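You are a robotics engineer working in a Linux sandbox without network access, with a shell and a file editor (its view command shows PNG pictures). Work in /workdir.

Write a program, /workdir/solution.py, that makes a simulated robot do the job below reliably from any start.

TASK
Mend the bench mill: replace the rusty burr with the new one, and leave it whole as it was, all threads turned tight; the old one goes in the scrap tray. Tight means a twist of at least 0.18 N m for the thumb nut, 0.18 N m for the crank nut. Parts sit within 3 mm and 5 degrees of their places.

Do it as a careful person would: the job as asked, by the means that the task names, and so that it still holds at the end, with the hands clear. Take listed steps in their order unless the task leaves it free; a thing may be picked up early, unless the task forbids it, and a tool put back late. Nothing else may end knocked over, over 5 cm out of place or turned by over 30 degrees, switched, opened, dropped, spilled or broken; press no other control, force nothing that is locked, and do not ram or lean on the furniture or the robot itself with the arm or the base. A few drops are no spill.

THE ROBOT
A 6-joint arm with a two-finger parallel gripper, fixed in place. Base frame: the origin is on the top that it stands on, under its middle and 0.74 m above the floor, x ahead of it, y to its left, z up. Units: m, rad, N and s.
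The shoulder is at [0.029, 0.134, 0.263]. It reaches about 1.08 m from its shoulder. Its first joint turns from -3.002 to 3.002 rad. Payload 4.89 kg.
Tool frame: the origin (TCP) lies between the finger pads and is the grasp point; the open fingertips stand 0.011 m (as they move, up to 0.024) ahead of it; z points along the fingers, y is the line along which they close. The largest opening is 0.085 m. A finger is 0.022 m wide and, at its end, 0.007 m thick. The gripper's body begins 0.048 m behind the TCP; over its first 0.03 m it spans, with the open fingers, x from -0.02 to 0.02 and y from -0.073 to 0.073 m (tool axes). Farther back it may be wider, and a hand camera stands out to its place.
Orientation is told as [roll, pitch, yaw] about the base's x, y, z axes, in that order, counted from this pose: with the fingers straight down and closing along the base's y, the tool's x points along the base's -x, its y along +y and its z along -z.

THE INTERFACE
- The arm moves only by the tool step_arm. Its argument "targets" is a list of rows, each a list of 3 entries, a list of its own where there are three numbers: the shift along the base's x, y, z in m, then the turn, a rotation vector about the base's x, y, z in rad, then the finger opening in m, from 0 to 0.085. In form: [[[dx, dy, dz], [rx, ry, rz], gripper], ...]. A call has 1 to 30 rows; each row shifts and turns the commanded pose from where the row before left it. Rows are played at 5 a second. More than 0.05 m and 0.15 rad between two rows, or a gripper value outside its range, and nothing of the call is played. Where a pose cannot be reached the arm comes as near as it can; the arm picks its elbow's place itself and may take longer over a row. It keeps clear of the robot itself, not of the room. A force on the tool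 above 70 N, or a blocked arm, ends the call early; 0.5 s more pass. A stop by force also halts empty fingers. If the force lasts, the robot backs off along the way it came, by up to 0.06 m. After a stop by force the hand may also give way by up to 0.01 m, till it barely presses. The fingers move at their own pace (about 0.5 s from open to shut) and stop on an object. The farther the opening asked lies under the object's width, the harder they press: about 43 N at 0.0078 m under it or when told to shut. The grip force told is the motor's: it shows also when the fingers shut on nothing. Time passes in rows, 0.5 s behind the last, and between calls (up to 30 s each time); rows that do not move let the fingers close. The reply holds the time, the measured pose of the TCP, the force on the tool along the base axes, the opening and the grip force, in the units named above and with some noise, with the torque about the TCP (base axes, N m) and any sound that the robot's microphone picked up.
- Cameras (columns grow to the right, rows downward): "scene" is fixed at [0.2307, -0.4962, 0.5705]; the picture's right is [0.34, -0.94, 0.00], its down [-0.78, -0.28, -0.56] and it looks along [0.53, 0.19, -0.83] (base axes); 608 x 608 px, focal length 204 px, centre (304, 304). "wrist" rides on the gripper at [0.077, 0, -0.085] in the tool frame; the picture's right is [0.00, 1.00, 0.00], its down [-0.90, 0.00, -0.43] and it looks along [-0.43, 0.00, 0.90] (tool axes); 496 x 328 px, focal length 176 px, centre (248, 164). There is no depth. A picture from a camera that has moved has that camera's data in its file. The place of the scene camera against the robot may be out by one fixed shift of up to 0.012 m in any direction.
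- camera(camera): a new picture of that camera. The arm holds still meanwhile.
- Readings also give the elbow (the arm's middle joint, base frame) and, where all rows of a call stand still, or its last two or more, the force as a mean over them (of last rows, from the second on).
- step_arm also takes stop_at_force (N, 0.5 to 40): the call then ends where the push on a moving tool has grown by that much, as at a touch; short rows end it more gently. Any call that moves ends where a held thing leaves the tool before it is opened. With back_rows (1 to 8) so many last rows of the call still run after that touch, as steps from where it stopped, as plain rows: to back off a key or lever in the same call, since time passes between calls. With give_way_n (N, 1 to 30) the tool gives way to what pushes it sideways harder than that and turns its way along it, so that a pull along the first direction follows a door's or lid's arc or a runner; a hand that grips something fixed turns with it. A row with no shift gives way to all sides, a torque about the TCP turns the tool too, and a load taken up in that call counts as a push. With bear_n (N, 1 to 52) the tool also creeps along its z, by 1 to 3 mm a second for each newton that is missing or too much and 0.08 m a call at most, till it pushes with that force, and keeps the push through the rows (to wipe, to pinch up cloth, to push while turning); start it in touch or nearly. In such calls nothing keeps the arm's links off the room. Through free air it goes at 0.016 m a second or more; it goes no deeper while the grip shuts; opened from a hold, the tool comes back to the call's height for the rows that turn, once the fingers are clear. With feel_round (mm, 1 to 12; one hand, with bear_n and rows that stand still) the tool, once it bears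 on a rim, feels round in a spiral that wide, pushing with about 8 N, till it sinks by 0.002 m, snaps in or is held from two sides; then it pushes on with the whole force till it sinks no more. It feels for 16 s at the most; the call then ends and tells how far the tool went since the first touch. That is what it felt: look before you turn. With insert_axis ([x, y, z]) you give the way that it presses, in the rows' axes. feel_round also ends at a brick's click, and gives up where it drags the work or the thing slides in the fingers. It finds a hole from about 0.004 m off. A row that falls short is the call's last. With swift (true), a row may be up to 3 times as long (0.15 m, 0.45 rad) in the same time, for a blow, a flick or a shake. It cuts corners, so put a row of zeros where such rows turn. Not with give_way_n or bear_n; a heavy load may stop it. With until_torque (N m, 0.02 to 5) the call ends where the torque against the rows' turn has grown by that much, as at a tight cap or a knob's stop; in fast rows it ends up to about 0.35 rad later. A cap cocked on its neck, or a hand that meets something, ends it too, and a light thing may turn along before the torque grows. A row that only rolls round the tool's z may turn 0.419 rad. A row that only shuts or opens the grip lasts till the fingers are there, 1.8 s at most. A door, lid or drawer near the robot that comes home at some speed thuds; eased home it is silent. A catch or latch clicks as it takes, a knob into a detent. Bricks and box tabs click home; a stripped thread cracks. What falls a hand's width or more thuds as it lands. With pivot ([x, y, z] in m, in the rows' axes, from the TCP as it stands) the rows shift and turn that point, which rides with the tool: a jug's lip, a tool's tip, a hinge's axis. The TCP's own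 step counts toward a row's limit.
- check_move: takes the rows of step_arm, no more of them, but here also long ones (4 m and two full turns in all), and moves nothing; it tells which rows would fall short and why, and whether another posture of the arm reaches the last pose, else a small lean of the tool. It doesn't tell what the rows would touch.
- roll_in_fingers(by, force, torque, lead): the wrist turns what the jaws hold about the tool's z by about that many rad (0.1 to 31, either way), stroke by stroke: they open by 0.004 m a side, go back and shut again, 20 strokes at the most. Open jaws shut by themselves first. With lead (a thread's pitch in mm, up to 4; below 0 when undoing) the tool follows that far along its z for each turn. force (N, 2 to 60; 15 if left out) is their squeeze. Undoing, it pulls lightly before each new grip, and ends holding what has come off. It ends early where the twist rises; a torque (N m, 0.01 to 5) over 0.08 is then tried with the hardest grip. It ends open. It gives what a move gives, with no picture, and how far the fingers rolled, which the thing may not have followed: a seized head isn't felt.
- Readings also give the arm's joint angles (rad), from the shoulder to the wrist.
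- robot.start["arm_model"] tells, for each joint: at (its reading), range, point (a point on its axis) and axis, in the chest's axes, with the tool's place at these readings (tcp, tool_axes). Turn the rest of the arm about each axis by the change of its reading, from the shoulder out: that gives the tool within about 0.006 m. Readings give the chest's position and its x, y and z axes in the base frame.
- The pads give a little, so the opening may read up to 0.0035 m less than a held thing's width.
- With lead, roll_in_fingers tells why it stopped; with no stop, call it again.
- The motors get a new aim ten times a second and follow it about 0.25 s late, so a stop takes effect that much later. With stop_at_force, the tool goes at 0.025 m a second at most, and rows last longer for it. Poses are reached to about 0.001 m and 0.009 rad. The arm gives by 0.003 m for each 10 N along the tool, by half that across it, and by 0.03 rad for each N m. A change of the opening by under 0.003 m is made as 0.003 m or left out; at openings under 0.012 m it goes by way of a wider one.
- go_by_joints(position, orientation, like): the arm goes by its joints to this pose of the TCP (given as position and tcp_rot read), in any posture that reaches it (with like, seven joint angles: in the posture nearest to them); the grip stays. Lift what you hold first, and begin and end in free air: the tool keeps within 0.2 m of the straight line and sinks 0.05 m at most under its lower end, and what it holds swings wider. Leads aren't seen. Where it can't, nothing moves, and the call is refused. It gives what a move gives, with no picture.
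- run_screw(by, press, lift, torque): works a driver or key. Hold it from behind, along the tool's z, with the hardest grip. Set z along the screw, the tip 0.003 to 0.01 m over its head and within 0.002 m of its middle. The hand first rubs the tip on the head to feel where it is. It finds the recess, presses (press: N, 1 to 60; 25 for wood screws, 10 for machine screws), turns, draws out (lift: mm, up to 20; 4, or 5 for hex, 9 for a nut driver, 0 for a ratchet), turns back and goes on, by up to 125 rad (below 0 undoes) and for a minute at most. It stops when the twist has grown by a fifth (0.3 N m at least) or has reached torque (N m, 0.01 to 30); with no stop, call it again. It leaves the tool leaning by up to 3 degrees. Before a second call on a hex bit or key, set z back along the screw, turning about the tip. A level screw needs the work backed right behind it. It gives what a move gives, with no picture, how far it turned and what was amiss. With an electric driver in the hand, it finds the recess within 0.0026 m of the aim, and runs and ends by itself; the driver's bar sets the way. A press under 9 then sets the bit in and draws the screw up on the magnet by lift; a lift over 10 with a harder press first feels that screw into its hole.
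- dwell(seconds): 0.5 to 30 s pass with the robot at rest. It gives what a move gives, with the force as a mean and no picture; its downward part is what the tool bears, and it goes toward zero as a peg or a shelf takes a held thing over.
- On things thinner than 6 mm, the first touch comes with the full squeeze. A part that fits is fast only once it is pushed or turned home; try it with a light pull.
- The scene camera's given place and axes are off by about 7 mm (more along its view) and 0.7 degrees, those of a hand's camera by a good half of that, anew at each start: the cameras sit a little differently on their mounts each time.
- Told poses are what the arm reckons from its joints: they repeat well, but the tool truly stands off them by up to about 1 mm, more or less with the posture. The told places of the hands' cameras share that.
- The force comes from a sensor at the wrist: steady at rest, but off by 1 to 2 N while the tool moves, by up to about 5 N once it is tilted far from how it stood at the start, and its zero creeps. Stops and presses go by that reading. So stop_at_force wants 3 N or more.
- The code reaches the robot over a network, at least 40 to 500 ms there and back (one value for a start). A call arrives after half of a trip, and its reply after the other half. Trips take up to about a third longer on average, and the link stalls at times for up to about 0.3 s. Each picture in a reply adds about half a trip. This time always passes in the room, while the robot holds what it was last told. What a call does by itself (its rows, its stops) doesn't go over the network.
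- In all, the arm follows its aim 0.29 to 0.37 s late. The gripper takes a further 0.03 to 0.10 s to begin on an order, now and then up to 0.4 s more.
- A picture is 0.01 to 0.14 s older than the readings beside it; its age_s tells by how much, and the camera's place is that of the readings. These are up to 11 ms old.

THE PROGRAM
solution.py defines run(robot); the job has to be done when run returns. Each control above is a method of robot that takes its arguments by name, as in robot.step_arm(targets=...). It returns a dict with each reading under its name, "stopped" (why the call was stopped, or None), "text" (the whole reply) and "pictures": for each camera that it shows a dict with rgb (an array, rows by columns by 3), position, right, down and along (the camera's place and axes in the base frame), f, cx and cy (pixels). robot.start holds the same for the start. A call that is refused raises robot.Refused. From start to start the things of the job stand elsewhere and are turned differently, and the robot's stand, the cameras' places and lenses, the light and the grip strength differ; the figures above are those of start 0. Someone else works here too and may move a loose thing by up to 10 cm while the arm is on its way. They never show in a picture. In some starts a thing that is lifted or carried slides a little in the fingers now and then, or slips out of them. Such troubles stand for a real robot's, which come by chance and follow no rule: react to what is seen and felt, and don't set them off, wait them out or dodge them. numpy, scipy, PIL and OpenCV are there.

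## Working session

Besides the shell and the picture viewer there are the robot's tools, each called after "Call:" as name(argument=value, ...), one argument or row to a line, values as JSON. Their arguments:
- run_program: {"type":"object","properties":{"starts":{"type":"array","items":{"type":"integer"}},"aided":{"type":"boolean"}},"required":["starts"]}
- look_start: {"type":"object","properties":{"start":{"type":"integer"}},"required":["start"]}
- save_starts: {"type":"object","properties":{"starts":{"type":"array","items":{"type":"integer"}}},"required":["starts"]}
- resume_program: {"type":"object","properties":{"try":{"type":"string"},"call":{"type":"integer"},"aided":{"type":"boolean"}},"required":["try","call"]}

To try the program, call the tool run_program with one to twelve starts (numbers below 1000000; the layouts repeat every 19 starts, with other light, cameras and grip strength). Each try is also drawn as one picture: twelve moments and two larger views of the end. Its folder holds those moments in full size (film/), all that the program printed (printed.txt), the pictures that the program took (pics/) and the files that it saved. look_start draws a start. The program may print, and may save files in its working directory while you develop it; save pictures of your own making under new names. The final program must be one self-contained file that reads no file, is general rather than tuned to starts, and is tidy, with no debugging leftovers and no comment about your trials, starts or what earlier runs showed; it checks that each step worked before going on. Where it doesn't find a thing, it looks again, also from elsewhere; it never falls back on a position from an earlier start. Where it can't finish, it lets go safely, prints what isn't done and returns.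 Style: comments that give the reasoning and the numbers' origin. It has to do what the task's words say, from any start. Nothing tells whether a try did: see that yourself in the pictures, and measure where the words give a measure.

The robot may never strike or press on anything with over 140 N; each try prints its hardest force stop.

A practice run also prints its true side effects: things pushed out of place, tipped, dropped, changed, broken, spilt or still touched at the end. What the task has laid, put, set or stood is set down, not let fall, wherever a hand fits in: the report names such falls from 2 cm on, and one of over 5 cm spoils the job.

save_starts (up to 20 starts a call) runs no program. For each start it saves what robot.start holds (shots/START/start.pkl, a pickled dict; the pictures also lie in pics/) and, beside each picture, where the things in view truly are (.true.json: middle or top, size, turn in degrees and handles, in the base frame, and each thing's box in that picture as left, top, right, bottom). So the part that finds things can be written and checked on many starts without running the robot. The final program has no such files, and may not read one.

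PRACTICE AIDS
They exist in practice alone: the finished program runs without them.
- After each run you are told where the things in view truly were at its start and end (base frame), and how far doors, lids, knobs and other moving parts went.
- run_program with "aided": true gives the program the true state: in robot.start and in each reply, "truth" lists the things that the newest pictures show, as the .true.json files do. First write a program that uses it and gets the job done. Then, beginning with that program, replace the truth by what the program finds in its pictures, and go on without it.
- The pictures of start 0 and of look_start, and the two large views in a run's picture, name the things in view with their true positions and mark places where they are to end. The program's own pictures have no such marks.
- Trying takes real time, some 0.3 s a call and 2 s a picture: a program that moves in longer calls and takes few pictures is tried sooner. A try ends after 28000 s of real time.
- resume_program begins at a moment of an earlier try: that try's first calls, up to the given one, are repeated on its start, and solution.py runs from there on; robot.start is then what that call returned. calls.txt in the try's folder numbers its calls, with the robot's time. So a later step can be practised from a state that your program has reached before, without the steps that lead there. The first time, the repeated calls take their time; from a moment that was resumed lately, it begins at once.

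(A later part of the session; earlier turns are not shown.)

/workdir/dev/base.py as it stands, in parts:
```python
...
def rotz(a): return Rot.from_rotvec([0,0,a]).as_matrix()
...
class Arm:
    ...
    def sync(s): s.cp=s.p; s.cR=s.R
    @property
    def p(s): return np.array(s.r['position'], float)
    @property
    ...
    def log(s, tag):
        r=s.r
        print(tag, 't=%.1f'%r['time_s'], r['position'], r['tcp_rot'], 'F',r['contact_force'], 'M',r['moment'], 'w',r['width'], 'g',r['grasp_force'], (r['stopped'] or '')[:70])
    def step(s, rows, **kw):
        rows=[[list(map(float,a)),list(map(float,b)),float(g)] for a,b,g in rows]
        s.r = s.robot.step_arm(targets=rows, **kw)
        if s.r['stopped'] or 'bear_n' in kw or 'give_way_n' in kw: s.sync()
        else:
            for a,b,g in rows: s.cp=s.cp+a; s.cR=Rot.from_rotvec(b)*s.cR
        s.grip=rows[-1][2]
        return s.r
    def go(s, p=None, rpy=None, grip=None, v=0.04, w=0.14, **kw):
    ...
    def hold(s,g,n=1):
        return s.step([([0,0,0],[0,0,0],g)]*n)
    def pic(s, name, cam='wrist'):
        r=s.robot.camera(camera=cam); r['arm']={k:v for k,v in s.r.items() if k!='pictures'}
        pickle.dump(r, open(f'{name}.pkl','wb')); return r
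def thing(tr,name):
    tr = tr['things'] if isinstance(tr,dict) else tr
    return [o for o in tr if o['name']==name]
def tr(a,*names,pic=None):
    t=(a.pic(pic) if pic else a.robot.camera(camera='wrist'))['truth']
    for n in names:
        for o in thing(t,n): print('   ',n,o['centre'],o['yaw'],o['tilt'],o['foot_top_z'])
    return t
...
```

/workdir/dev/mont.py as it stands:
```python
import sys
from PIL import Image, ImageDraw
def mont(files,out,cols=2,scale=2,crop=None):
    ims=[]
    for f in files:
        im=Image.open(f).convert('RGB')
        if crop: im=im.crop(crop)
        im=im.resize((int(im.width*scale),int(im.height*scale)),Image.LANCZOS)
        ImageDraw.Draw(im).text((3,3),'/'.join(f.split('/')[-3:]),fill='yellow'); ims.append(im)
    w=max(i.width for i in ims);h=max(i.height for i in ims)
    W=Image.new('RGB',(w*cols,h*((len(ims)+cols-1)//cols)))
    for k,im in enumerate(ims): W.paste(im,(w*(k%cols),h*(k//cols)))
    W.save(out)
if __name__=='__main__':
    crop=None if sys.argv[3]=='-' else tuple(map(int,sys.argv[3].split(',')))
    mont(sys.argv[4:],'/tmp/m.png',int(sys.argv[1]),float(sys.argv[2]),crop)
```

```bash
cd /workdir; head -16 runs/008*/printed.txt; ls runs/008*/pics/*.png; python3 dev/mont.py 4 2 130,40,366,290 $(ls runs/008*/pics/*wrist.png | tail -n +2)
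```

```text
at t=8.5 [0.4354, -0.451, 0.1932] [0.002, 0.0, -2.438] F [0.5, 0.2, 0.5] M [-0.04, 0.07, -0.02] w 0.0405 g 0.1 
stroke 0 turns 0.50 z 0.1936 dz 0.0 [-3.8, -4.5, 2.0] [-3.1, -5.2, -3.4] -0.04 0.0261 None
stroke 1 turns 1.00 z 0.1933 dz 0.0 [-1.2, -3.9, 2.1] [-1.1, -4.1, -1.9] -0.05 0.0261 None
stroke 2 turns 1.50 z 0.1934 dz 0.0 [-2.0, -3.8, 1.5] [-1.6, -4.8, -3.1] -0.06 0.0261 None
stroke 3 turns 2.00 z 0.1932 dz 0.0 [-0.9, -3.7, 0.5] [-0.5, -4.0, -1.8] -0.06 0.0261 None
stroke 4 turns 2.50 z 0.1934 dz 0.0 [-0.9, -4.6, -0.2] [-1.1, -4.6, -2.3] -0.05 0.0255 None
stroke 5 turns 3.00 z 0.1933 dz 0.0 [-1.9, -3.2, 2.5] [-1.5, -4.7, -2.5] -0.03 0.0255 None
stroke 6 turns 3.50 z 0.1934 dz 0.0 [-2.0, -4.1, 1.9] [-1.3, -5.1, -2.9] -0.04 0.0255 None
stroke 7 turns 4.00 z 0.1935 dz 0.0 [-1.1, -4.4, 0.7] [-0.3, -5.2, -3.2] -0.05 0.0255 None
stroke 8 turns 4.50 z 0.1934 dz 0.0 [-1.7, -3.2, 1.8] [-1.3, -4.5, -2.7] -0.05 0.0255 None
stroke 9 turns 5.00 z 0.1934 dz 0.0 [-2.5, -4.0, 1.5] [-1.9, -4.8, -3.1] -0.05 0.0255 None
stroke 10 turns 5.50 z 0.1934 dz 0.0 [-2.1, -3.9, 2.5] [-1.8, -4.9, -2.0] -0.05 0.0255 None
stroke 11 turns 6.00 z 0.1933 dz 0.0 [-1.5, -4.0, 0.4] [-1.4, -4.7, -1.7] -0.06 0.0255 None
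stroke 12 turns 6.50 z 0.1931 dz 1.3 [-2.4, -1.4, 0.6] [-2.0, -3.6, 0.0] -0.03 0.0255 None
stroke 13 turns 7.00 z 0.1931 dz 1.1 [-1.7, -3.8, -0.1] [-2.0, -4.5, -0.7] -0.04 0.0255 None
stroke 14 turns 7.50 z 0.1924 dz 2.1 [-1.6, -2.6, 0.5] [-1.4, -4.0, -0.4] 0.0 0.0252 None
runs/008_start0/pics/000_scene.png
runs/008_start0/pics/000_wrist.png
runs/008_start0/pics/066_wrist.png
runs/008_start0/pics/074_wrist.png
runs/008_start0/pics/079_wrist.png
runs/008_start0/pics/082_wrist.png
runs/008_start0/pics/084_wrist.png
runs/008_start0/pics/092_wrist.png
runs/008_start0/pics/094_wrist.png
runs/008_start0/pics/101_wrist.png
runs/008_start0/pics/106_wrist.png
```

View /tmp/m.png

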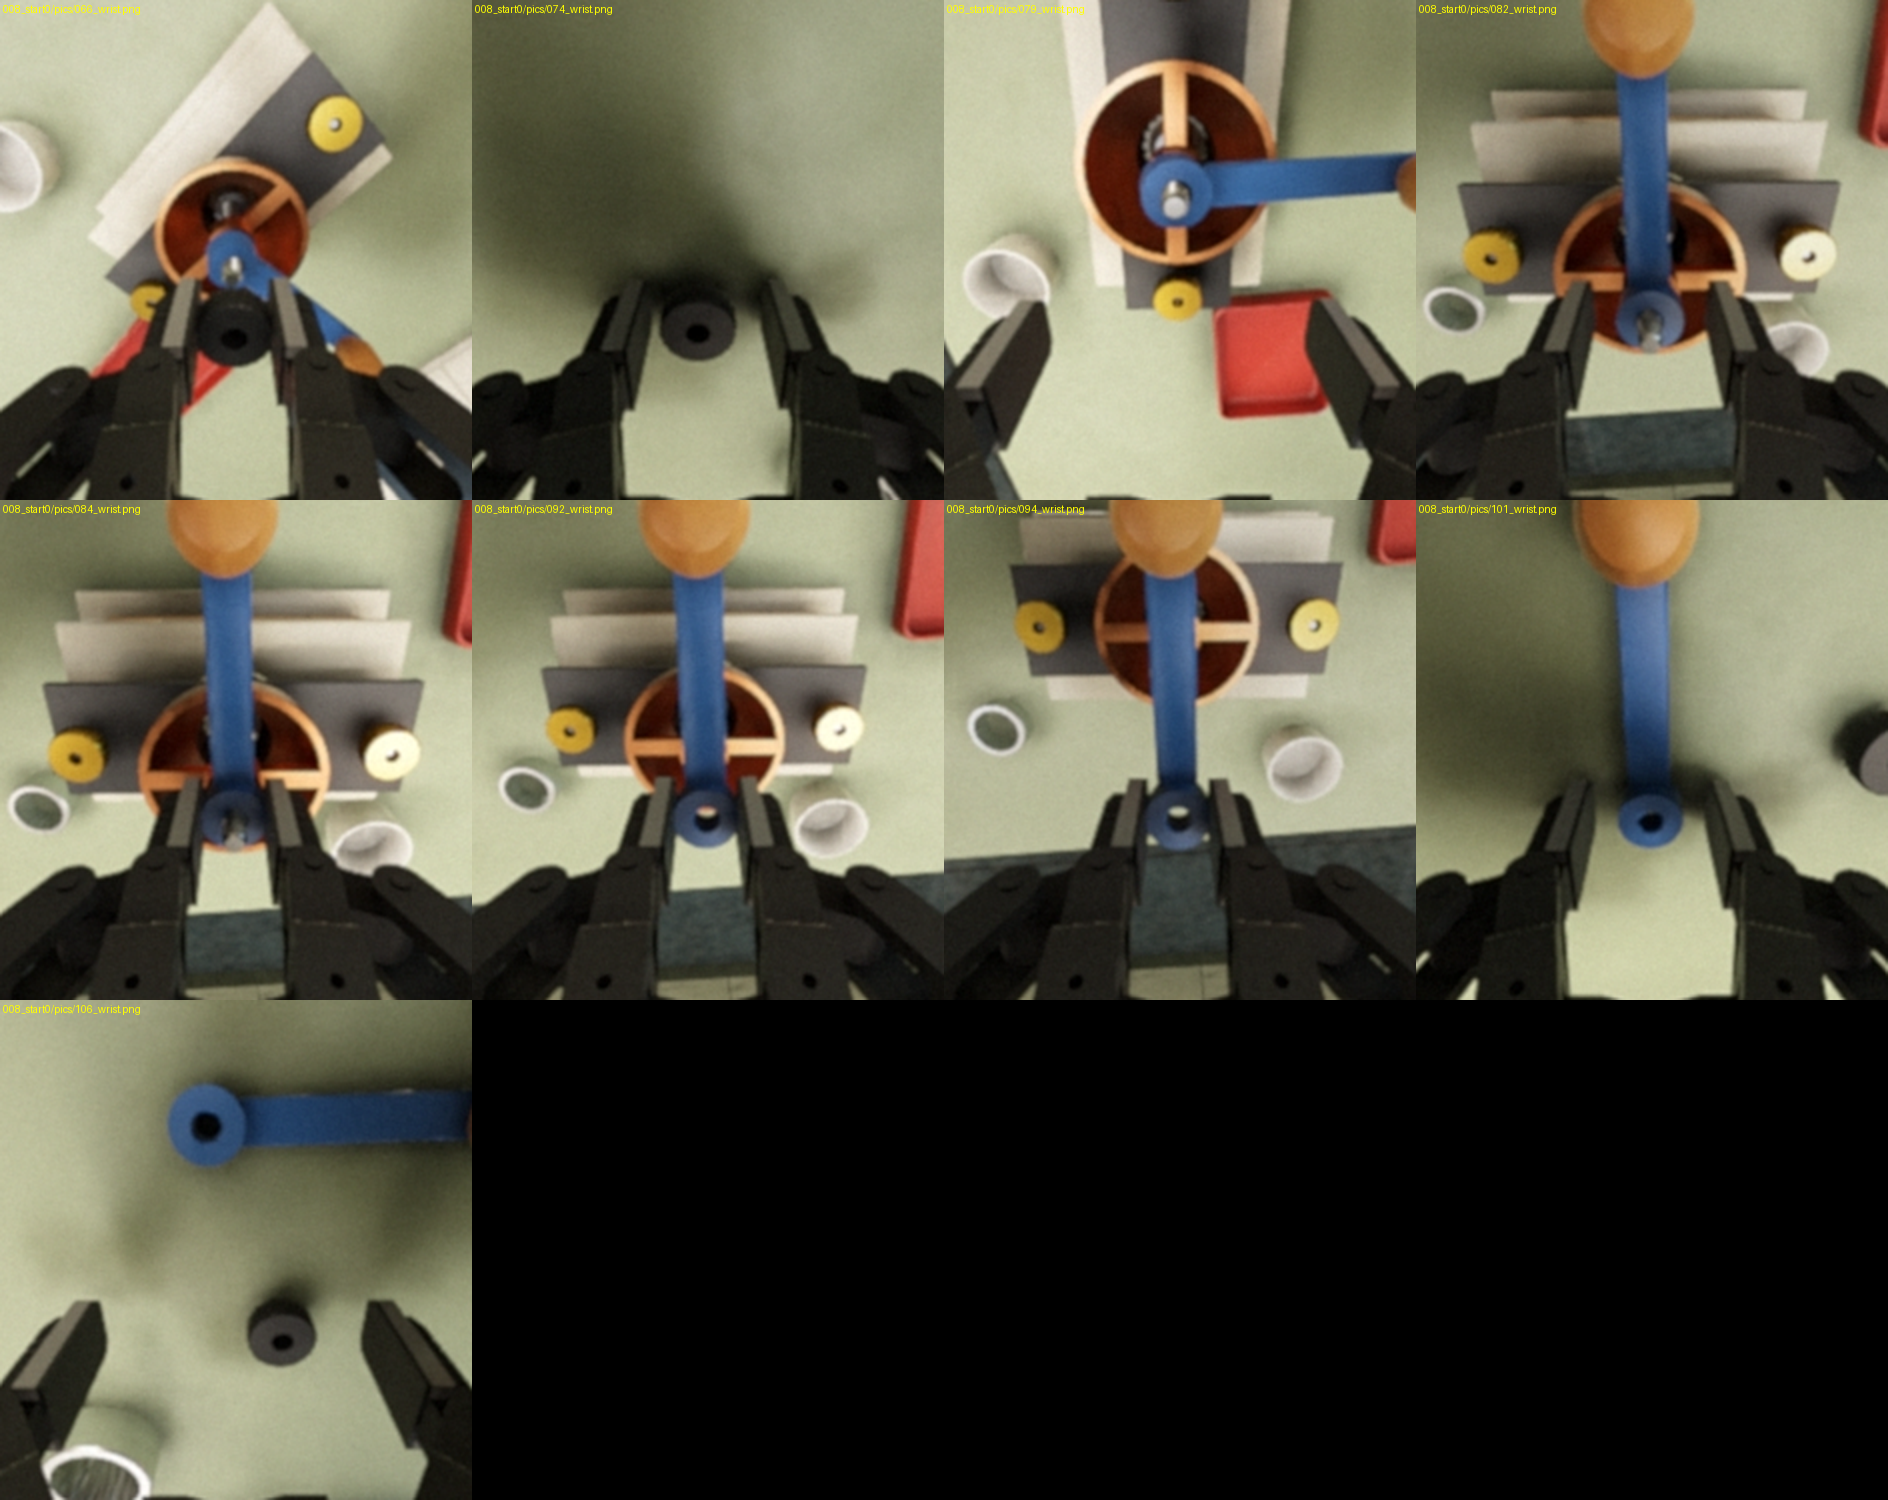

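```bash
cd /workdir; cat > dev/ops.py <<'EOF'
PITCH=0.00125
Z=[0,0,0]
def yaw_of(a): 
    j=a.r['joint angles']; return j[0]-j[6]
def roll_rows(a,ang,g,w=0.4):
    n=int(np.ceil(abs(ang)/w)); return [(Z,[0,0,ang/n],g)]*n
def unscrew(a,stroke,w=0.3):
    tot=0
    for k in range(60):
        dz=round(PITCH*stroke/2/np.pi,4)
        a.step([(Z,Z,0.016),([0,0,dz],Z,0.016)]+roll_rows(a,stroke,0.016,w=w)); tot+=stroke
        f0=a.r['contact_force']; z0=a.p[2]; m=a.r['moment'][2]
        a.step([([0,0,0.002],Z,0.016)])
        f1=a.r['contact_force']
        if k%4==0 or a.r['stopped'] or a.p[2]-z0>0.0005: print('stroke',k,'turns %.2f'%(tot/6.283),'z %.4f'%z0,'dz %.1f'%((a.p[2]-z0)*1e3),f0,f1,m,a.r['width'],a.r['stopped'])
        if a.p[2]-z0>0.001 and f1[2]>-2.5: return True
        a.step([([0,0,-0.002],Z,0.016),(Z,Z,0.032)]+roll_rows(a,-stroke,0.032))
def setdown(a,xy,z,open_to,zsafe=0.25):
    a.go([a.cp[0],a.cp[1],zsafe]); a.go([xy[0],xy[1],zsafe]); a.go([xy[0],xy[1],z+0.008]); 
    a.go([xy[0],xy[1],z-0.01],stop_at_force=3,v=0.002); a.log('down'); a.hold(open_to)
EOF
cat > dev/e7.py <<'EOF'
def run(robot):
    a=Arm(robot)
    t=tr(a)
    m=thing(t,'bench mill')[0]; c=np.array(m['centre']); yaw=np.radians(m['yaw'])
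    for d in [0.00004,0.00006,0.00014,0.00026,0.0005]:
        p=a.p; a.step([([0,0,d],Z,0.085)]*30); print(d*30, a.p-p)
    for d in [0.0004,0.0006,0.0014,0.0026]:
        p=a.R; a.step([(Z,[0,0,d],0.085)]*30); print(d*30, (a.R*p.inv()).as_rotvec())
    a.sync()
    u=rotz(yaw)@[1,0,0]
    for s,park in [(-1,[0.25,-0.40]),(1,[0.2,-0.38])]:
        q=c+s*0.072*u
        a.go([q[0],q[1],0.25],[0,0,yaw-np.pi/4],grip=0.032); a.sync()
        a.go([q[0],q[1],0.15]);a.go([q[0],q[1],0.131],stop_at_force=5); a.log('at'); a.pic(f't{s}')
        unscrew(a,np.pi/2)
        a.go(a.cp+[0,0,0.015]); tr(a,'thumb nut',pic=f'th{s}')
        setdown(a,park,0.026,0.04); tr(a,'thumb nut')
        a.go(a.cp+[0,0,0.23]); 
    a.go([c[0],c[1],0.25],[0,0,yaw],grip=0.085); a.sync(); a.go([c[0],c[1],0.2]); a.pic('h0')
    a.go([c[0],c[1],0.15],stop_at_force=5); a.log('hop'); 
    a.hold(0.06); a.log('grip'); tr(a,'copper hopper',pic='h1')
    for k in range(5):
        a.go(a.cp+[0,0,0.02],v=0.005); a.log('lift')
    tr(a,'copper hopper',pic='h2')
EOF
cat dev/base.py dev/ops.py dev/e7.py > solution.py
```

```text
(no output)
```

Call:
resume_program(
  try="runs/008_start0",
  call=86,
  aided=true,
)

```text
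start 0: the program ran to its end; ended at 618 s after 196 calls; force stops 0; side effects: burr hopper is still touched; picture: runs/009_start0/film.png
truly, at the start (base frame, m): bench mill middle [0.435, -0.452, 0.089], turned -5.0 degrees; grinding cone middle [0.435, -0.452, 0.086], turned -5.0 degrees; burr middle [0.264, -0.538, 0.011], turned 171.0 degrees; copper hopper middle [0.435, -0.452, 0.123], turned -5.0 degrees; mill crank middle [0.438, -0.41, 0.173], turned 85.0 degrees; thumb nut middle [0.363, -0.446, 0.112], turned -5.0 degrees; thumb nut middle [0.507, -0.458, 0.112], turned -5.0 degrees; crank nut middle [0.435, -0.452, 0.174], turned -5.0 degrees; rusty burr middle [0.435, -0.452, 0.087], turned -5.0 degrees; burr scrap top [0.652, -0.38, 0.004], turned 0.0 degrees
truly, at the end (base frame, m): bench mill middle [0.435, -0.452, 0.089], turned -5.0 degrees; burr middle [0.264, -0.538, 0.011], turned 171.0 degrees; copper hopper middle [0.434, -0.452, 0.223], turned -5.0 degrees; mill crank middle [0.123, -0.429, 0.019], turned 87.0 degrees; thumb nut middle [0.25, -0.4, 0.008], turned 87.0 degrees; thumb nut middle [0.2, -0.38, 0.008], turned 83.0 degrees; crank nut middle [0.197, -0.453, 0.008], turned 63.0 degrees; white grounds cup middle [0.537, -0.595, 0.019], turned -14.0 degrees; scrap tray middle [0.652, -0.38, 0.013], turned 0.0 degrees; leaflet middle [0.484, -0.084, 0.133], turned -1.0 degrees
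.446, 0.135] 87.0 0 [0.127, 0.143]
    thumb nut [0.507, -0.458, 0.112] -5.0 0 [0.104, 0.12]
down t=430.8 [0.25, -0.4, 0.0291] [0.002, 0.003, 0.702] F [1.1, 0.0, 0.9] M [-0.03, 0.15, -0.04] w 0.0261 g 38.2 stopped in row 5: the force on the tool changed by as much as was aske
    thumb nut [0.25, -0.4, 0.008] 87.0 0 [0.0, 0.016]
    thumb nut [0.507, -0.458, 0.112] -5.0 0 [0.104, 0.12]
at t=440.6 [0.507, -0.4582, 0.1314] [-0.002, 0.007, -0.871] F [0.5, -0.2, 0.2] M [-0.01, 0.06, -0.01] w 0.0321 g 0.1 
stroke 0 turns 0.25 z 0.1318 dz 0.0 [0.5, 0.0, 0.9] [1.0, -1.1, -4.6] -0.03 0.0261 None
stroke 4 turns 1.25 z 0.1330 dz 0.0 [0.0, 0.8, 0.3] [0.8, -0.3, -4.9] -0.05 0.0261 None
stroke 8 turns 2.25 z 0.1339 dz 0.0 [0.3, 0.7, 0.4] [0.8, -0.5, -5.2] -0.07 0.0261 None
stroke 12 turns 3.25 z 0.1354 dz 0.0 [-0.2, 0.4, 0.7] [0.6, -0.3, -2.4] -0.07 0.0261 None
stroke 16 turns 4.25 z 0.1364 dz 0.0 [-0.6, 0.6, 0.5] [-0.3, -0.4, -4.9] -0.05 0.0261 None
stroke 20 turns 5.25 z 0.1375 dz 0.0 [-0.1, 0.9, 0.2] [0.5, -0.3, -5.6] -0.04 0.0261 None
stroke 24 turns 6.25 z 0.1385 dz 1.7 [0.0, 0.2, 0.4] [0.4, 0.5, -0.6] -0.03 0.0261 None
    thumb nut [0.25, -0.4, 0.008] 87.0 0 [0.0, 0.016]
    thumb nut [0.507, -0.458, 0.135] 83.0 0 [0.127, 0.143]
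down t=597.3 [0.2006, -0.3798, 0.0286] [-0.002, -0.002, 0.696] F [0.7, 0.3, 0.7] M [-0.08, 0.13, -0.02] w 0.0261 g 39.0 stopped in row 6: the force on the tool changed by as much as was aske
    thumb nut [0.25, -0.4, 0.008] 87.0 0 [0.0, 0.016]
    thumb nut [0.2, -0.38, 0.008] 83.0 0 [0.0, 0.016]
hop t=607.4 [0.4349, -0.4524, 0.1505] [0.003, 0.0, -0.087] F [-0.3, 0.5, 0.6] M [-0.07, -0.03, -0.03] w 0.0849 g 0.0 
grip t=608.6 [0.4349, -0.4521, 0.1505] [0.005, 0.0, -0.087] F [-0.2, 2.0, 1.5] M [-0.05, -0.03, -0.03] w 0.0759 g 42.4 
    copper hopper [0.435, -0.452, 0.123] -5.0 0 [0.098, 0.148]
lift t=610.5 [0.4349, -0.4522, 0.17] [0.005, 0.0, -0.087] F [0.2, 0.0, -4.0] M [-0.02, 0.04, -0.03] w 0.0759 g 42.6 
lift t=612.2 [0.4349, -0.4522, 0.1902] [0.003, 0.0, -0.087] F [0.3, 0.5, -4.2] M [-0.12, 0.07, -0.02] w 0.0759 g 43.4 
lift t=613.8 [0.4347, -0.4522, 0.2101] [0.005, 0.0, -0.087] F [-0.4, 0.5, -4.6] M [-0.08, -0.06, -0.03] w 0.0759 g 42.8 
lift t=615.5 [0.4349, -0.452, 0.2302] [0.003, 0.0, -0.087] F [-0.1, 1.1, -4.8] M [-0.17, 0.02, -0.02] w 0.0759 g 42.9 
lift t=617.3 [0.4344, -0.4519, 0.2495] [0.005, 0.0, -0.087] F [0.6, 0.3, -4.5] M [-0.08, 0.1, -0.03] w 0.0759 g 42.7 
    copper hopper [0.434, -0.452, 0.223] -5.0 0 [0.197, 0.248]
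```

```bash
cd /workdir; head -22 runs/009*/printed.txt; tail -3 runs/009*/calls.txt; ls runs/009*/pics/*.png; python3 dev/mont.py 4 1.5 100,20,396,290 $(ls runs/009*/pics/*wrist.png | tail -n 10)
```

```text
0.0012000000000000001 [ 0.e+00 -1.e-04 -1.e-04]
0.0018 [ 1.0e-04 -1.0e-04  2.9e-03]
0.0042 [0.     0.0002 0.003 ]
0.0078 [3.0e-04 1.0e-04 8.8e-03]
0.015 [-0.0004 -0.0007  0.015 ]
0.012 [-5.42102532e-19  5.42102532e-20  8.00000000e-03]
0.018 [ 1.07066410e-18 -3.52370463e-19  1.80000000e-02]
0.042 [ 9.99020782e-04 -4.59873970e-05  4.40019963e-02]
0.078 [8.1335780e-20 4.8801468e-19 7.8000000e-02]
at t=274.6 [0.3633, -0.4464, 0.1314] [0.003, 0.005, -0.868] F [-0.3, 0.3, 0.3] M [-0.07, -0.03, 0.0] w 0.0315 g 0.0 
stroke 0 turns 0.25 z 0.1317 dz 0.0 [-0.1, 0.2, 0.9] [0.2, -0.7, -4.8] -0.03 0.0261 None
stroke 4 turns 1.25 z 0.1335 dz 0.0 [0.6, -0.4, 0.7] [1.1, -1.7, -5.3] -0.07 0.0261 None
stroke 8 turns 2.25 z 0.1343 dz 0.1 [0.6, 0.6, 0.3] [1.0, -0.4, -5.3] -0.07 0.0261 None
stroke 12 turns 3.25 z 0.1357 dz 0.0 [-3.2, -1.0, 0.4] [-2.9, -2.5, -4.6] -0.07 0.0261 None
stroke 16 turns 4.25 z 0.1368 dz 0.0 [-2.4, -1.3, 0.4] [-1.9, -2.6, -4.5] -0.05 0.0261 None
stroke 20 turns 5.25 z 0.1382 dz 0.0 [0.5, 0.1, 0.7] [0.5, -0.3, -2.1] -0.05 0.0261 None
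stroke 24 turns 6.25 z 0.1392 dz 1.7 [0.8, -0.7, 0.1] [0.8, 0.0, -0.2] -0.04 0.0261 None
    thumb nut [0.363, -0.446, 0.135] 87.0 0 [0.127, 0.143]
    thumb nut [0.507, -0.458, 0.112] -5.0 0 [0.104, 0.12]
down t=430.8 [0.25, -0.4, 0.0291] [0.002, 0.003, 0.702] F [1.1, 0.0, 0.9] M [-0.03, 0.15, -0.04] w 0.0261 g 38.2 stopped in row 5: the force on the tool changed by as much as was aske
    thumb nut [0.25, -0.4, 0.008] 87.0 0 [0.0, 0.016]
    thumb nut [0.507, -0.458, 0.112] -5.0 0 [0.104, 0.12]
280 615.5 s step_arm
281 617.3 s step_arm
282 617.5 s camera
runs/009_start0/pics/109_wrist.png
runs/009_start0/pics/126_wrist.png
runs/009_start0/pics/210_wrist.png
runs/009_start0/pics/217_wrist.png
runs/009_start0/pics/222_wrist.png
runs/009_start0/pics/304_wrist.png
runs/009_start0/pics/310_wrist.png
runs/009_start0/pics/314_wrist.png
runs/009_start0/pics/317_wrist.png
runs/009_start0/pics/324_wrist.png
```

View /tmp/m.png

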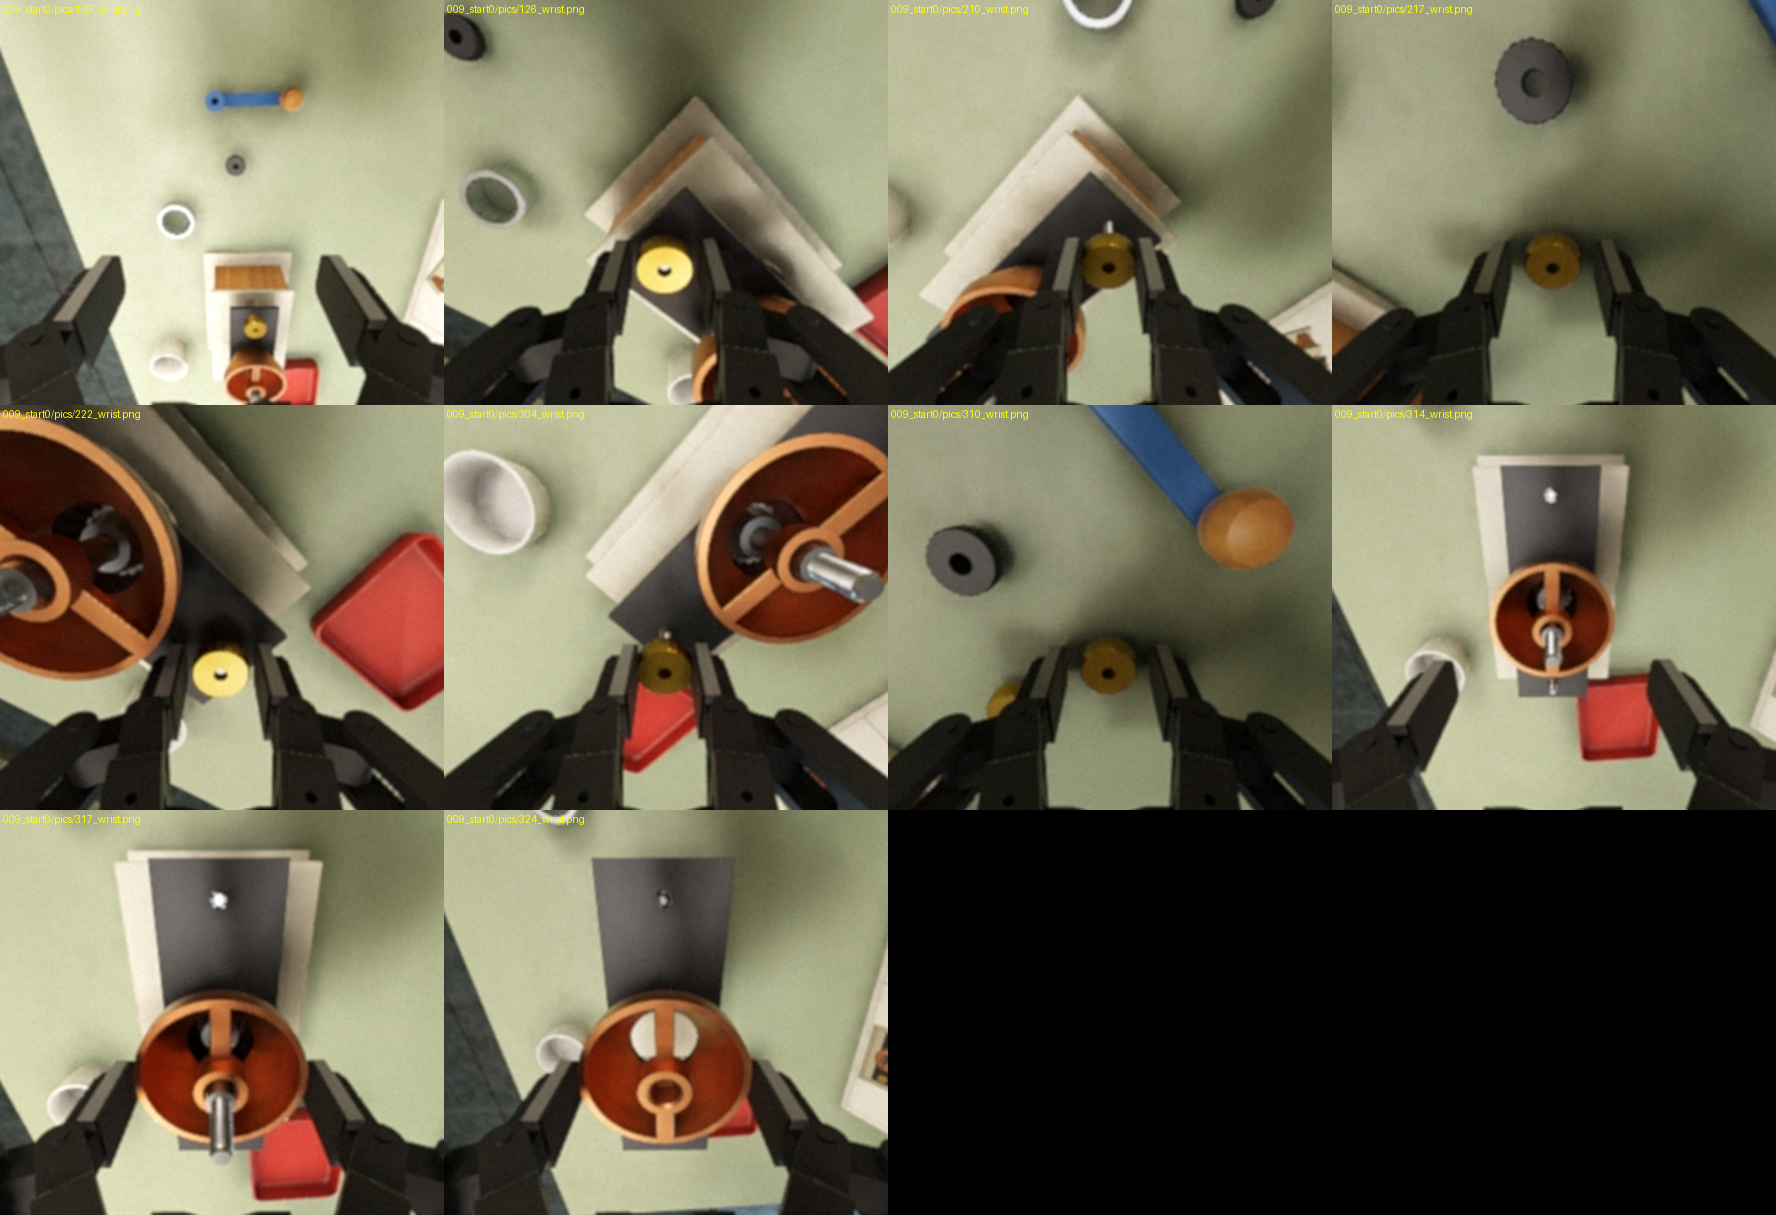

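```bash
cd /workdir; python3 - <<'EOF'
import pickle,glob,os
for run in ['002_start8','008_start0','009_start0']:
    L=[]
    for f in glob.glob(f'runs/{run}/*.pkl'):
        d=pickle.load(open(f,'rb'))
        l=[(o['centre'],o['yaw'],o['tilt']) for o in d['truth'] if o['name']=='leaflet']
        L.append((d.get('time_s') or d.get('arm',{}).get('time_s'),os.path.basename(f),l,d.get('arm',{}).get('joint angles')))
    for x in sorted(L,key=lambda x:x[0] or 0): print(run,x)
d=pickle.load(open('runs/002_start8/m0.pkl','rb')); print(d.keys(), d['text'])
EOF
F=runs/002_start8/film; python3 dev/mont.py 4 1.3 0,150,330,480 $F/00* $F/01* $F/02* $F/04* $F/05* $F/06* $F/07* $F/11*
```

```text
002_start8 (None, 'm1.pkl', [([0.466, -0.006, 0.133], 4.0, 0)], None)
002_start8 (None, 'm3.pkl', [([0.466, -0.006, 0.133], 4.0, 0)], None)
002_start8 (None, 'm0.pkl', [([0.465, -0.006, 0.133], 4.0, 0)], None)
002_start8 (None, 'side.pkl', [], None)
002_start8 (None, 'l0.pkl', [([0.489, -0.024, 0.133], 6.0, 0)], None)
002_start8 (None, 'l1.pkl', [([0.489, -0.024, 0.133], 6.0, 0)], None)
002_start8 (None, 'm2.pkl', [([0.466, -0.006, 0.133], 4.0, 0)], None)
002_start8 (None, 'b0.pkl', [([0.489, -0.024, 0.133], 6.0, 0)], None)
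002_start8 (None, 'b1.pkl', [([0.489, -0.024, 0.133], 6.0, 0)], None)
008_start0 (153.8, 'nut_held.pkl', [([0.461, -0.056, 0.133], -5.0, 0)], [-1.108, 0.332, 0.0, 1.798, 2.131, 1.571, -1.794])
008_start0 (165.8, 'nut_table.pkl', [], [-1.559, 0.52, 0.0, 2.255, 2.775, 1.569, -0.051])
008_start0 (172.5, 'c1.pkl', [([0.483, -0.083, 0.133], -1.0, 0)], [-1.051, 0.426, 0.0, 1.738, 2.164, 1.571, -0.96])
008_start0 (177.2, 'c2.pkl', [([0.483, -0.083, 0.133], -1.0, 0)], [-1.107, 0.384, 0.0, 1.838, 2.224, 1.573, 0.553])
008_start0 (179.4, 'c3.pkl', [([0.483, -0.083, 0.133], -1.0, 0)], [-1.107, 0.382, 0.0, 1.838, 2.224, 1.573, 0.553])
008_start0 (188.4, 'c4.pkl', [([0.483, -0.083, 0.133], -1.0, 0)], [-1.107, 0.34, 0.0, 1.805, 2.15, 1.573, 0.555])
008_start0 (189.8, 'c5.pkl', [([0.483, -0.083, 0.133], -1.0, 0)], [-1.15, 0.393, 0.0, 1.67, 2.066, 1.573, 0.511])
008_start0 (199.1, 'crank_table.pkl', [], [-1.73, 0.522, 0.0, 2.25, 2.777, 1.571, -0.068])
008_start0 (205.0, 'c6.pkl', [], [-1.599, 0.508, 0.0, 2.218, 2.728, 1.573, -1.504])
009_start0 (274.6, 't-1.pkl', [([0.484, -0.084, 0.133], -1.0, 0)], [-1.225, 0.374, 0.0, 2.012, 2.377, 1.569, -0.36])
009_start0 (423.5, 'th-1.pkl', [([0.484, -0.084, 0.133], -1.0, 0)], [-1.222, 0.326, 0.0, 1.997, 2.323, 1.576, -1.923])
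009_start0 (440.6, 't1.pkl', [([0.484, -0.084, 0.133], -1.0, 0)], [-1.007, 0.559, 0.0, 1.702, 2.255, 1.574, -0.138])
009_start0 (589.1, 'th1.pkl', [([0.484, -0.084, 0.133], -1.0, 0)], [-1.009, 0.52, 0.0, 1.691, 2.211, 1.569, -1.705])
009_start0 (604.3, 'h0.pkl', [([0.484, -0.084, 0.133], -1.0, 0)], [-1.11, 0.354, 0.0, 1.81, 2.159, 1.567, -1.021])
009_start0 (608.6, 'h1.pkl', [([0.484, -0.084, 0.133], -1.0, 0)], [-1.11, 0.429, 0.0, 1.857, 2.281, 1.567, -1.023])
009_start0 (617.3, 'h2.pkl', [([0.484, -0.084, 0.133], -1.0, 0)], [-1.11, 0.293, 0.0, 1.747, 2.037, 1.567, -1.023])
dict_keys(['stopped', 'text', 'taken', 'truth', 'pictures']) taken
```

View /tmp/m.png

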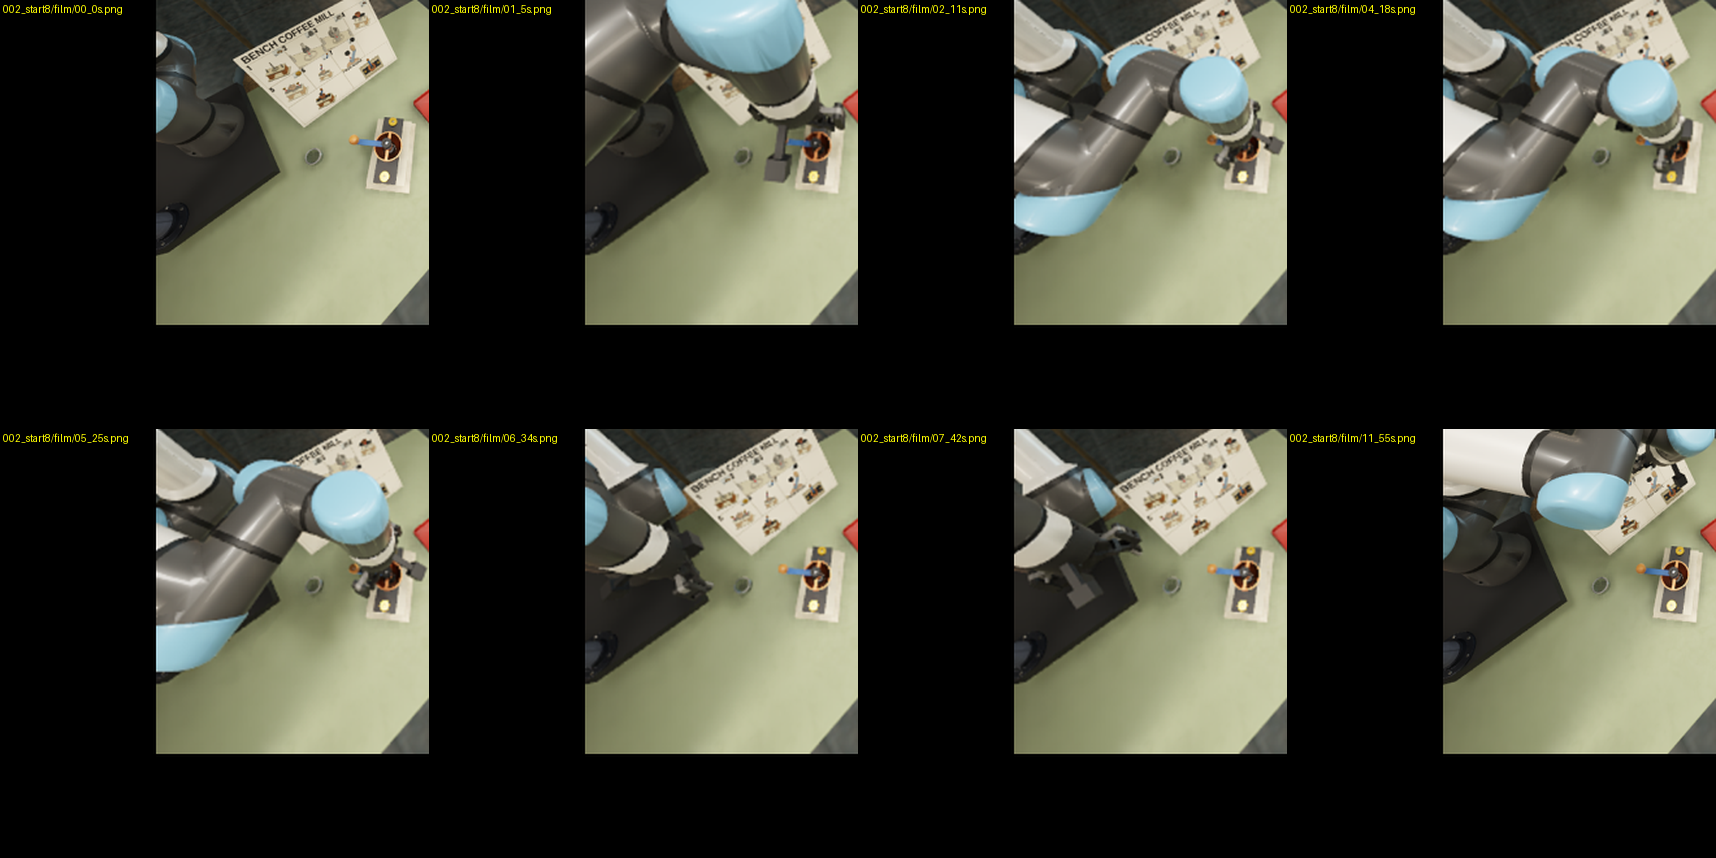

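```bash
cd /workdir; python3 - <<'EOF'
s=open('dev/base.py').read()
s=s.replace("""        rows=[[list(map(float,a)),list(map(float,b)),float(g)] for a,b,g in rows]
""","""        A=np.array([list(a)+list(b) for a,b,g in rows],float)
        A=np.diff(np.vstack([np.zeros(6),np.round(np.cumsum(A,0),4)]),axis=0).round(4)
        rows=[[x[:3].tolist(),x[3:].tolist(),float(r[2])] for x,r in zip(A,rows)]
""")
open('dev/base.py','w').write(s)
EOF
cat > dev/e8.py <<'EOF'
def run(robot):
    a=Arm(robot); a.grip=0.06
    c=np.array([0.435,-0.452,0]); yaw=np.radians(-5)
    setdown(a,[0.73,-0.55],0.052,0.085); tr(a,'copper hopper')
    a.go(a.cp+[0,0,0.06]); a.pic('hop_table'); a.go([a.cp[0],a.cp[1],0.25])
    a.go([c[0],c[1],0.25],grip=0.07); a.go([c[0],c[1],0.19]);  a.pic('r0')
    a.go([c[0],c[1],0.21],[0,0,yaw-np.pi/2]); a.go([c[0],c[1],0.15]); a.pic('r1')
    a.go([c[0],c[1],0.10],stop_at_force=4,v=0.004); a.log('down to burr'); a.pic('r2')
EOF
cat dev/base.py dev/ops.py dev/e8.py > solution.py
```

```text
(no output)
```

Call:
resume_program(
  try="runs/009_start0",
  call=281,
  aided=true,
)

```text
start 0: the program ran to its end; ended at 641 s after 17 calls; force stops 0; side effects: burr base is still touched; picture: runs/010_start0/film.png
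truly, at the start (base frame, m): bench mill middle [0.435, -0.452, 0.089], turned -5.0 degrees; grinding cone middle [0.435, -0.452, 0.086], turned -5.0 degrees; burr middle [0.264, -0.538, 0.011], turned 171.0 degrees; copper hopper middle [0.435, -0.452, 0.123], turned -5.0 degrees; mill crank middle [0.438, -0.41, 0.173], turned 85.0 degrees; thumb nut middle [0.363, -0.446, 0.112], turned -5.0 degrees; thumb nut middle [0.507, -0.458, 0.112], turned -5.0 degrees; crank nut middle [0.435, -0.452, 0.174], turned -5.0 degrees; rusty burr middle [0.435, -0.452, 0.087], turned -5.0 degrees; burr scrap top [0.652, -0.38, 0.004], turned 0.0 degrees
truly, at the end (base frame, m): bench mill middle [0.435, -0.452, 0.089], turned -5.0 degrees; grinding cone middle [0.435, -0.452, 0.086], turned -5.0 degrees; burr middle [0.264, -0.538, 0.011], turned 171.0 degrees; copper hopper middle [0.73, -0.55, 0.025], turned -5.0 degrees; mill crank middle [0.123, -0.429, 0.019], turned 87.0 degrees; thumb nut middle [0.25, -0.4, 0.008], turned 87.0 degrees; thumb nut middle [0.2, -0.38, 0.008], turned 83.0 degrees; crank nut middle [0.197, -0.453, 0.008], turned 63.0 degrees; rusty burr middle [0.435, -0.452, 0.087], turned -5.0 degrees; burr scrap top [0.652, -0.38, 0.004], turned 0.0 degrees; white grounds cup middle [0.537, -0.595, 0.019], turned -14.0 degrees; scrap tray middle [0.652, -0.38, 0.013], turned 0.0 degrees; leaflet middle [0.484, -0.084, 0.133], turned -1.0 degrees
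down t=624.7 [0.7307, -0.5502, 0.0521] [0.003, -0.002, -0.087] F [-0.1, 0.6, -0.9] M [0.0, 0.01, -0.05] w 0.0759 g 43.0 stopped in row 7: the force on the tool changed by as much as was aske
    copper hopper [0.73, -0.55, 0.025] -5.0 0 [0.0, 0.05]
down to burr t=640.2 [0.4345, -0.4522, 0.1296] [-0.002, 0.002, -1.656] F [0.9, -0.5, 1.4] M [0.03, 0.1, -0.03] w 0.0705 g 0.2 stopped in row 8: the force on the tool changed by as much as was aske
```

```bash
cd /workdir; tail -2 runs/010*/calls.txt; python3 dev/mont.py 2 2.2 80,20,416,290 $(ls runs/010*/pics/*wrist.png | tail -n 4)
```

```text
297 640.2 s step_arm
298 640.4 s camera
```

View /tmp/m.png

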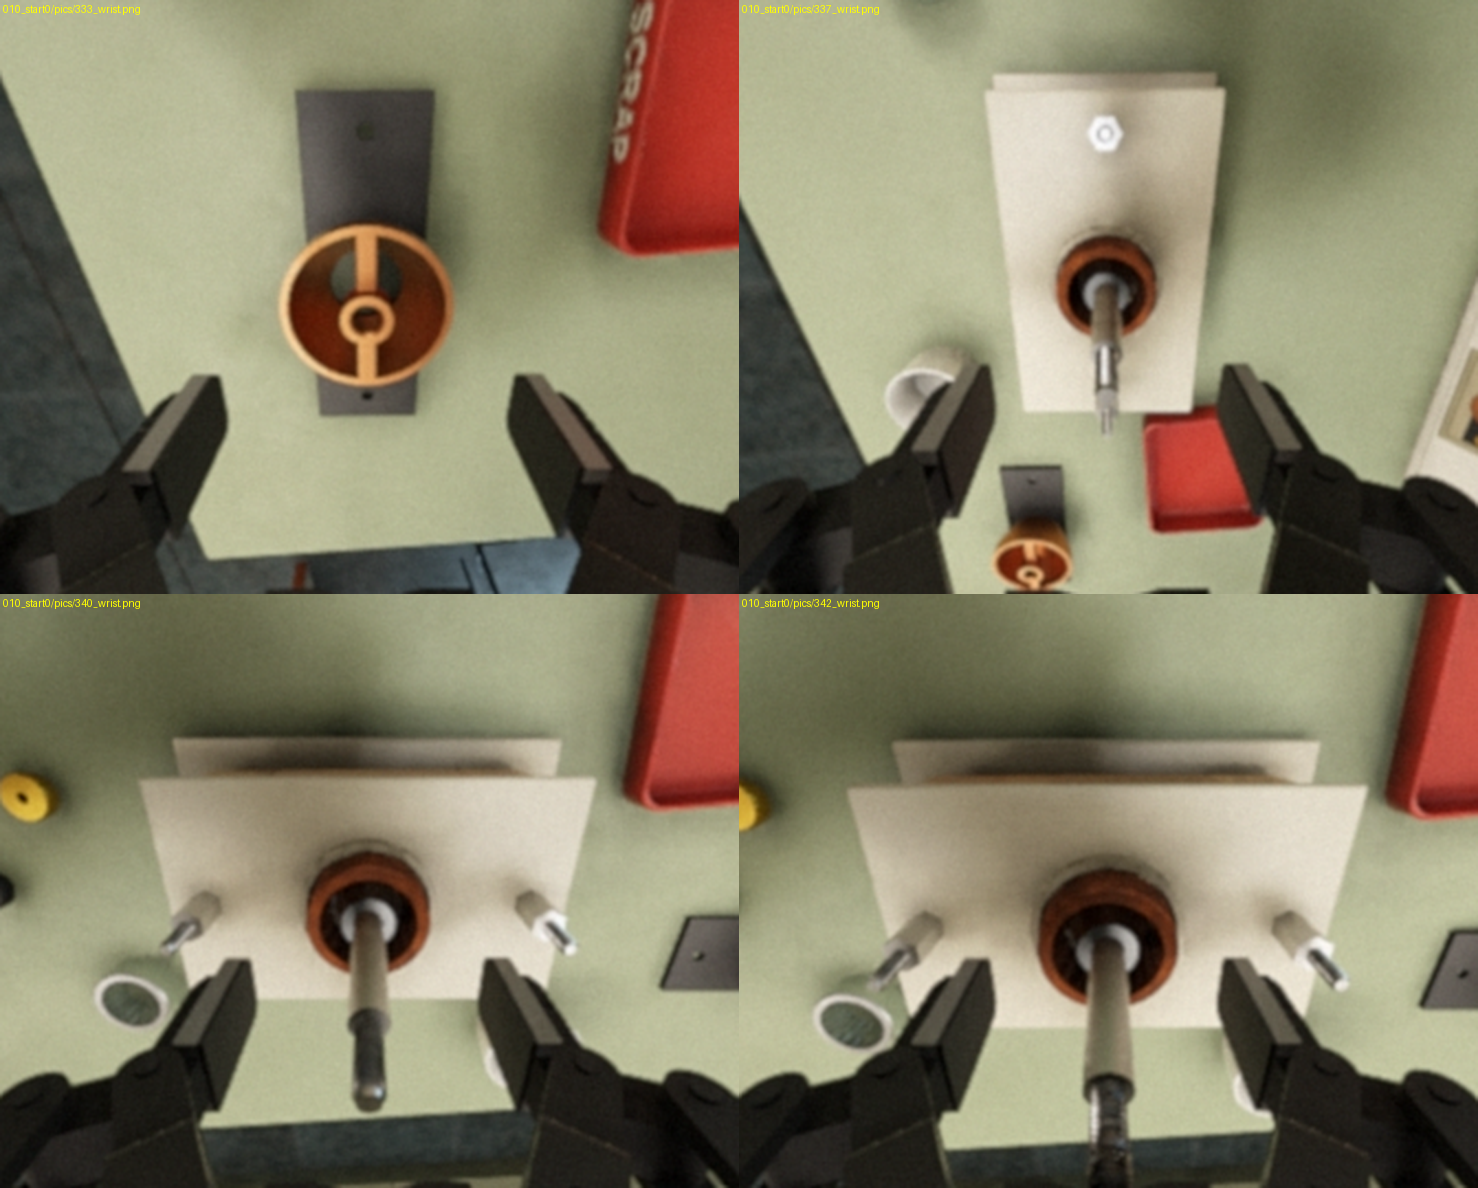

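```bash
cd /workdir; cat > dev/vz.py <<'EOF'
import numpy as np, pickle, cv2
def proj(p,X):
    X=np.asarray(X,float)-p['position']; z=X@p['along']
    return np.stack([p['cx']+p['f']*(X@p['right'])/z,p['cy']+p['f']*(X@p['down'])/z],-1)
def unproj(p,uv,z=0.0):
    uv=np.asarray(uv,float); d=p['along']+((uv[...,:1]-p['cx'])*p['right']+(uv[...,1:]-p['cy'])*p['down'])/p['f']
    return p['position']+d*((z-p['position'][2])/d[...,2:])
EOF
python3 - <<'EOF'
import sys; sys.path.insert(0,'dev')
from vz import *
outs=[]
for s,plane in [(7,'x'),(15,'x'),(4,'y')]:
    d=pickle.load(open(f'shots/{s}/start.pkl','rb')); p=d['pictures']['scene']; t=np.array(d['position'])
    a=np.linspace(-0.13,0.13,520); b=np.linspace(0.33,-0.04,740)
    A,B=np.meshgrid(a,b)
    X=t+np.stack([A*(plane=='x'),A*(plane=='y'),B],-1)
    uv=proj(p,X).astype(np.float32)-0.5
    im=cv2.remap((255*(p['rgb']/255.)**0.6).astype(np.uint8),uv[...,0],uv[...,1],cv2.INTER_CUBIC)
    for k in np.arange(-0.12,0.13,0.02):
        x=int((k+0.13)*2000); im[::4,x]=(255,255,0) if abs(k)>1e-6 else (255,0,0)
    for k in np.arange(-0.02,0.33,0.02):
        y=int((0.33-k)*2000); im[y,::4]=(255,255,0); cv2.putText(im,'%.2f'%k,(2,y),0,0.4,(255,255,255))
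    outs.append(im)
cv2.imwrite('/tmp/m.png',np.hstack(outs)[...,::-1])
EOF
```

```text
(no output)
```

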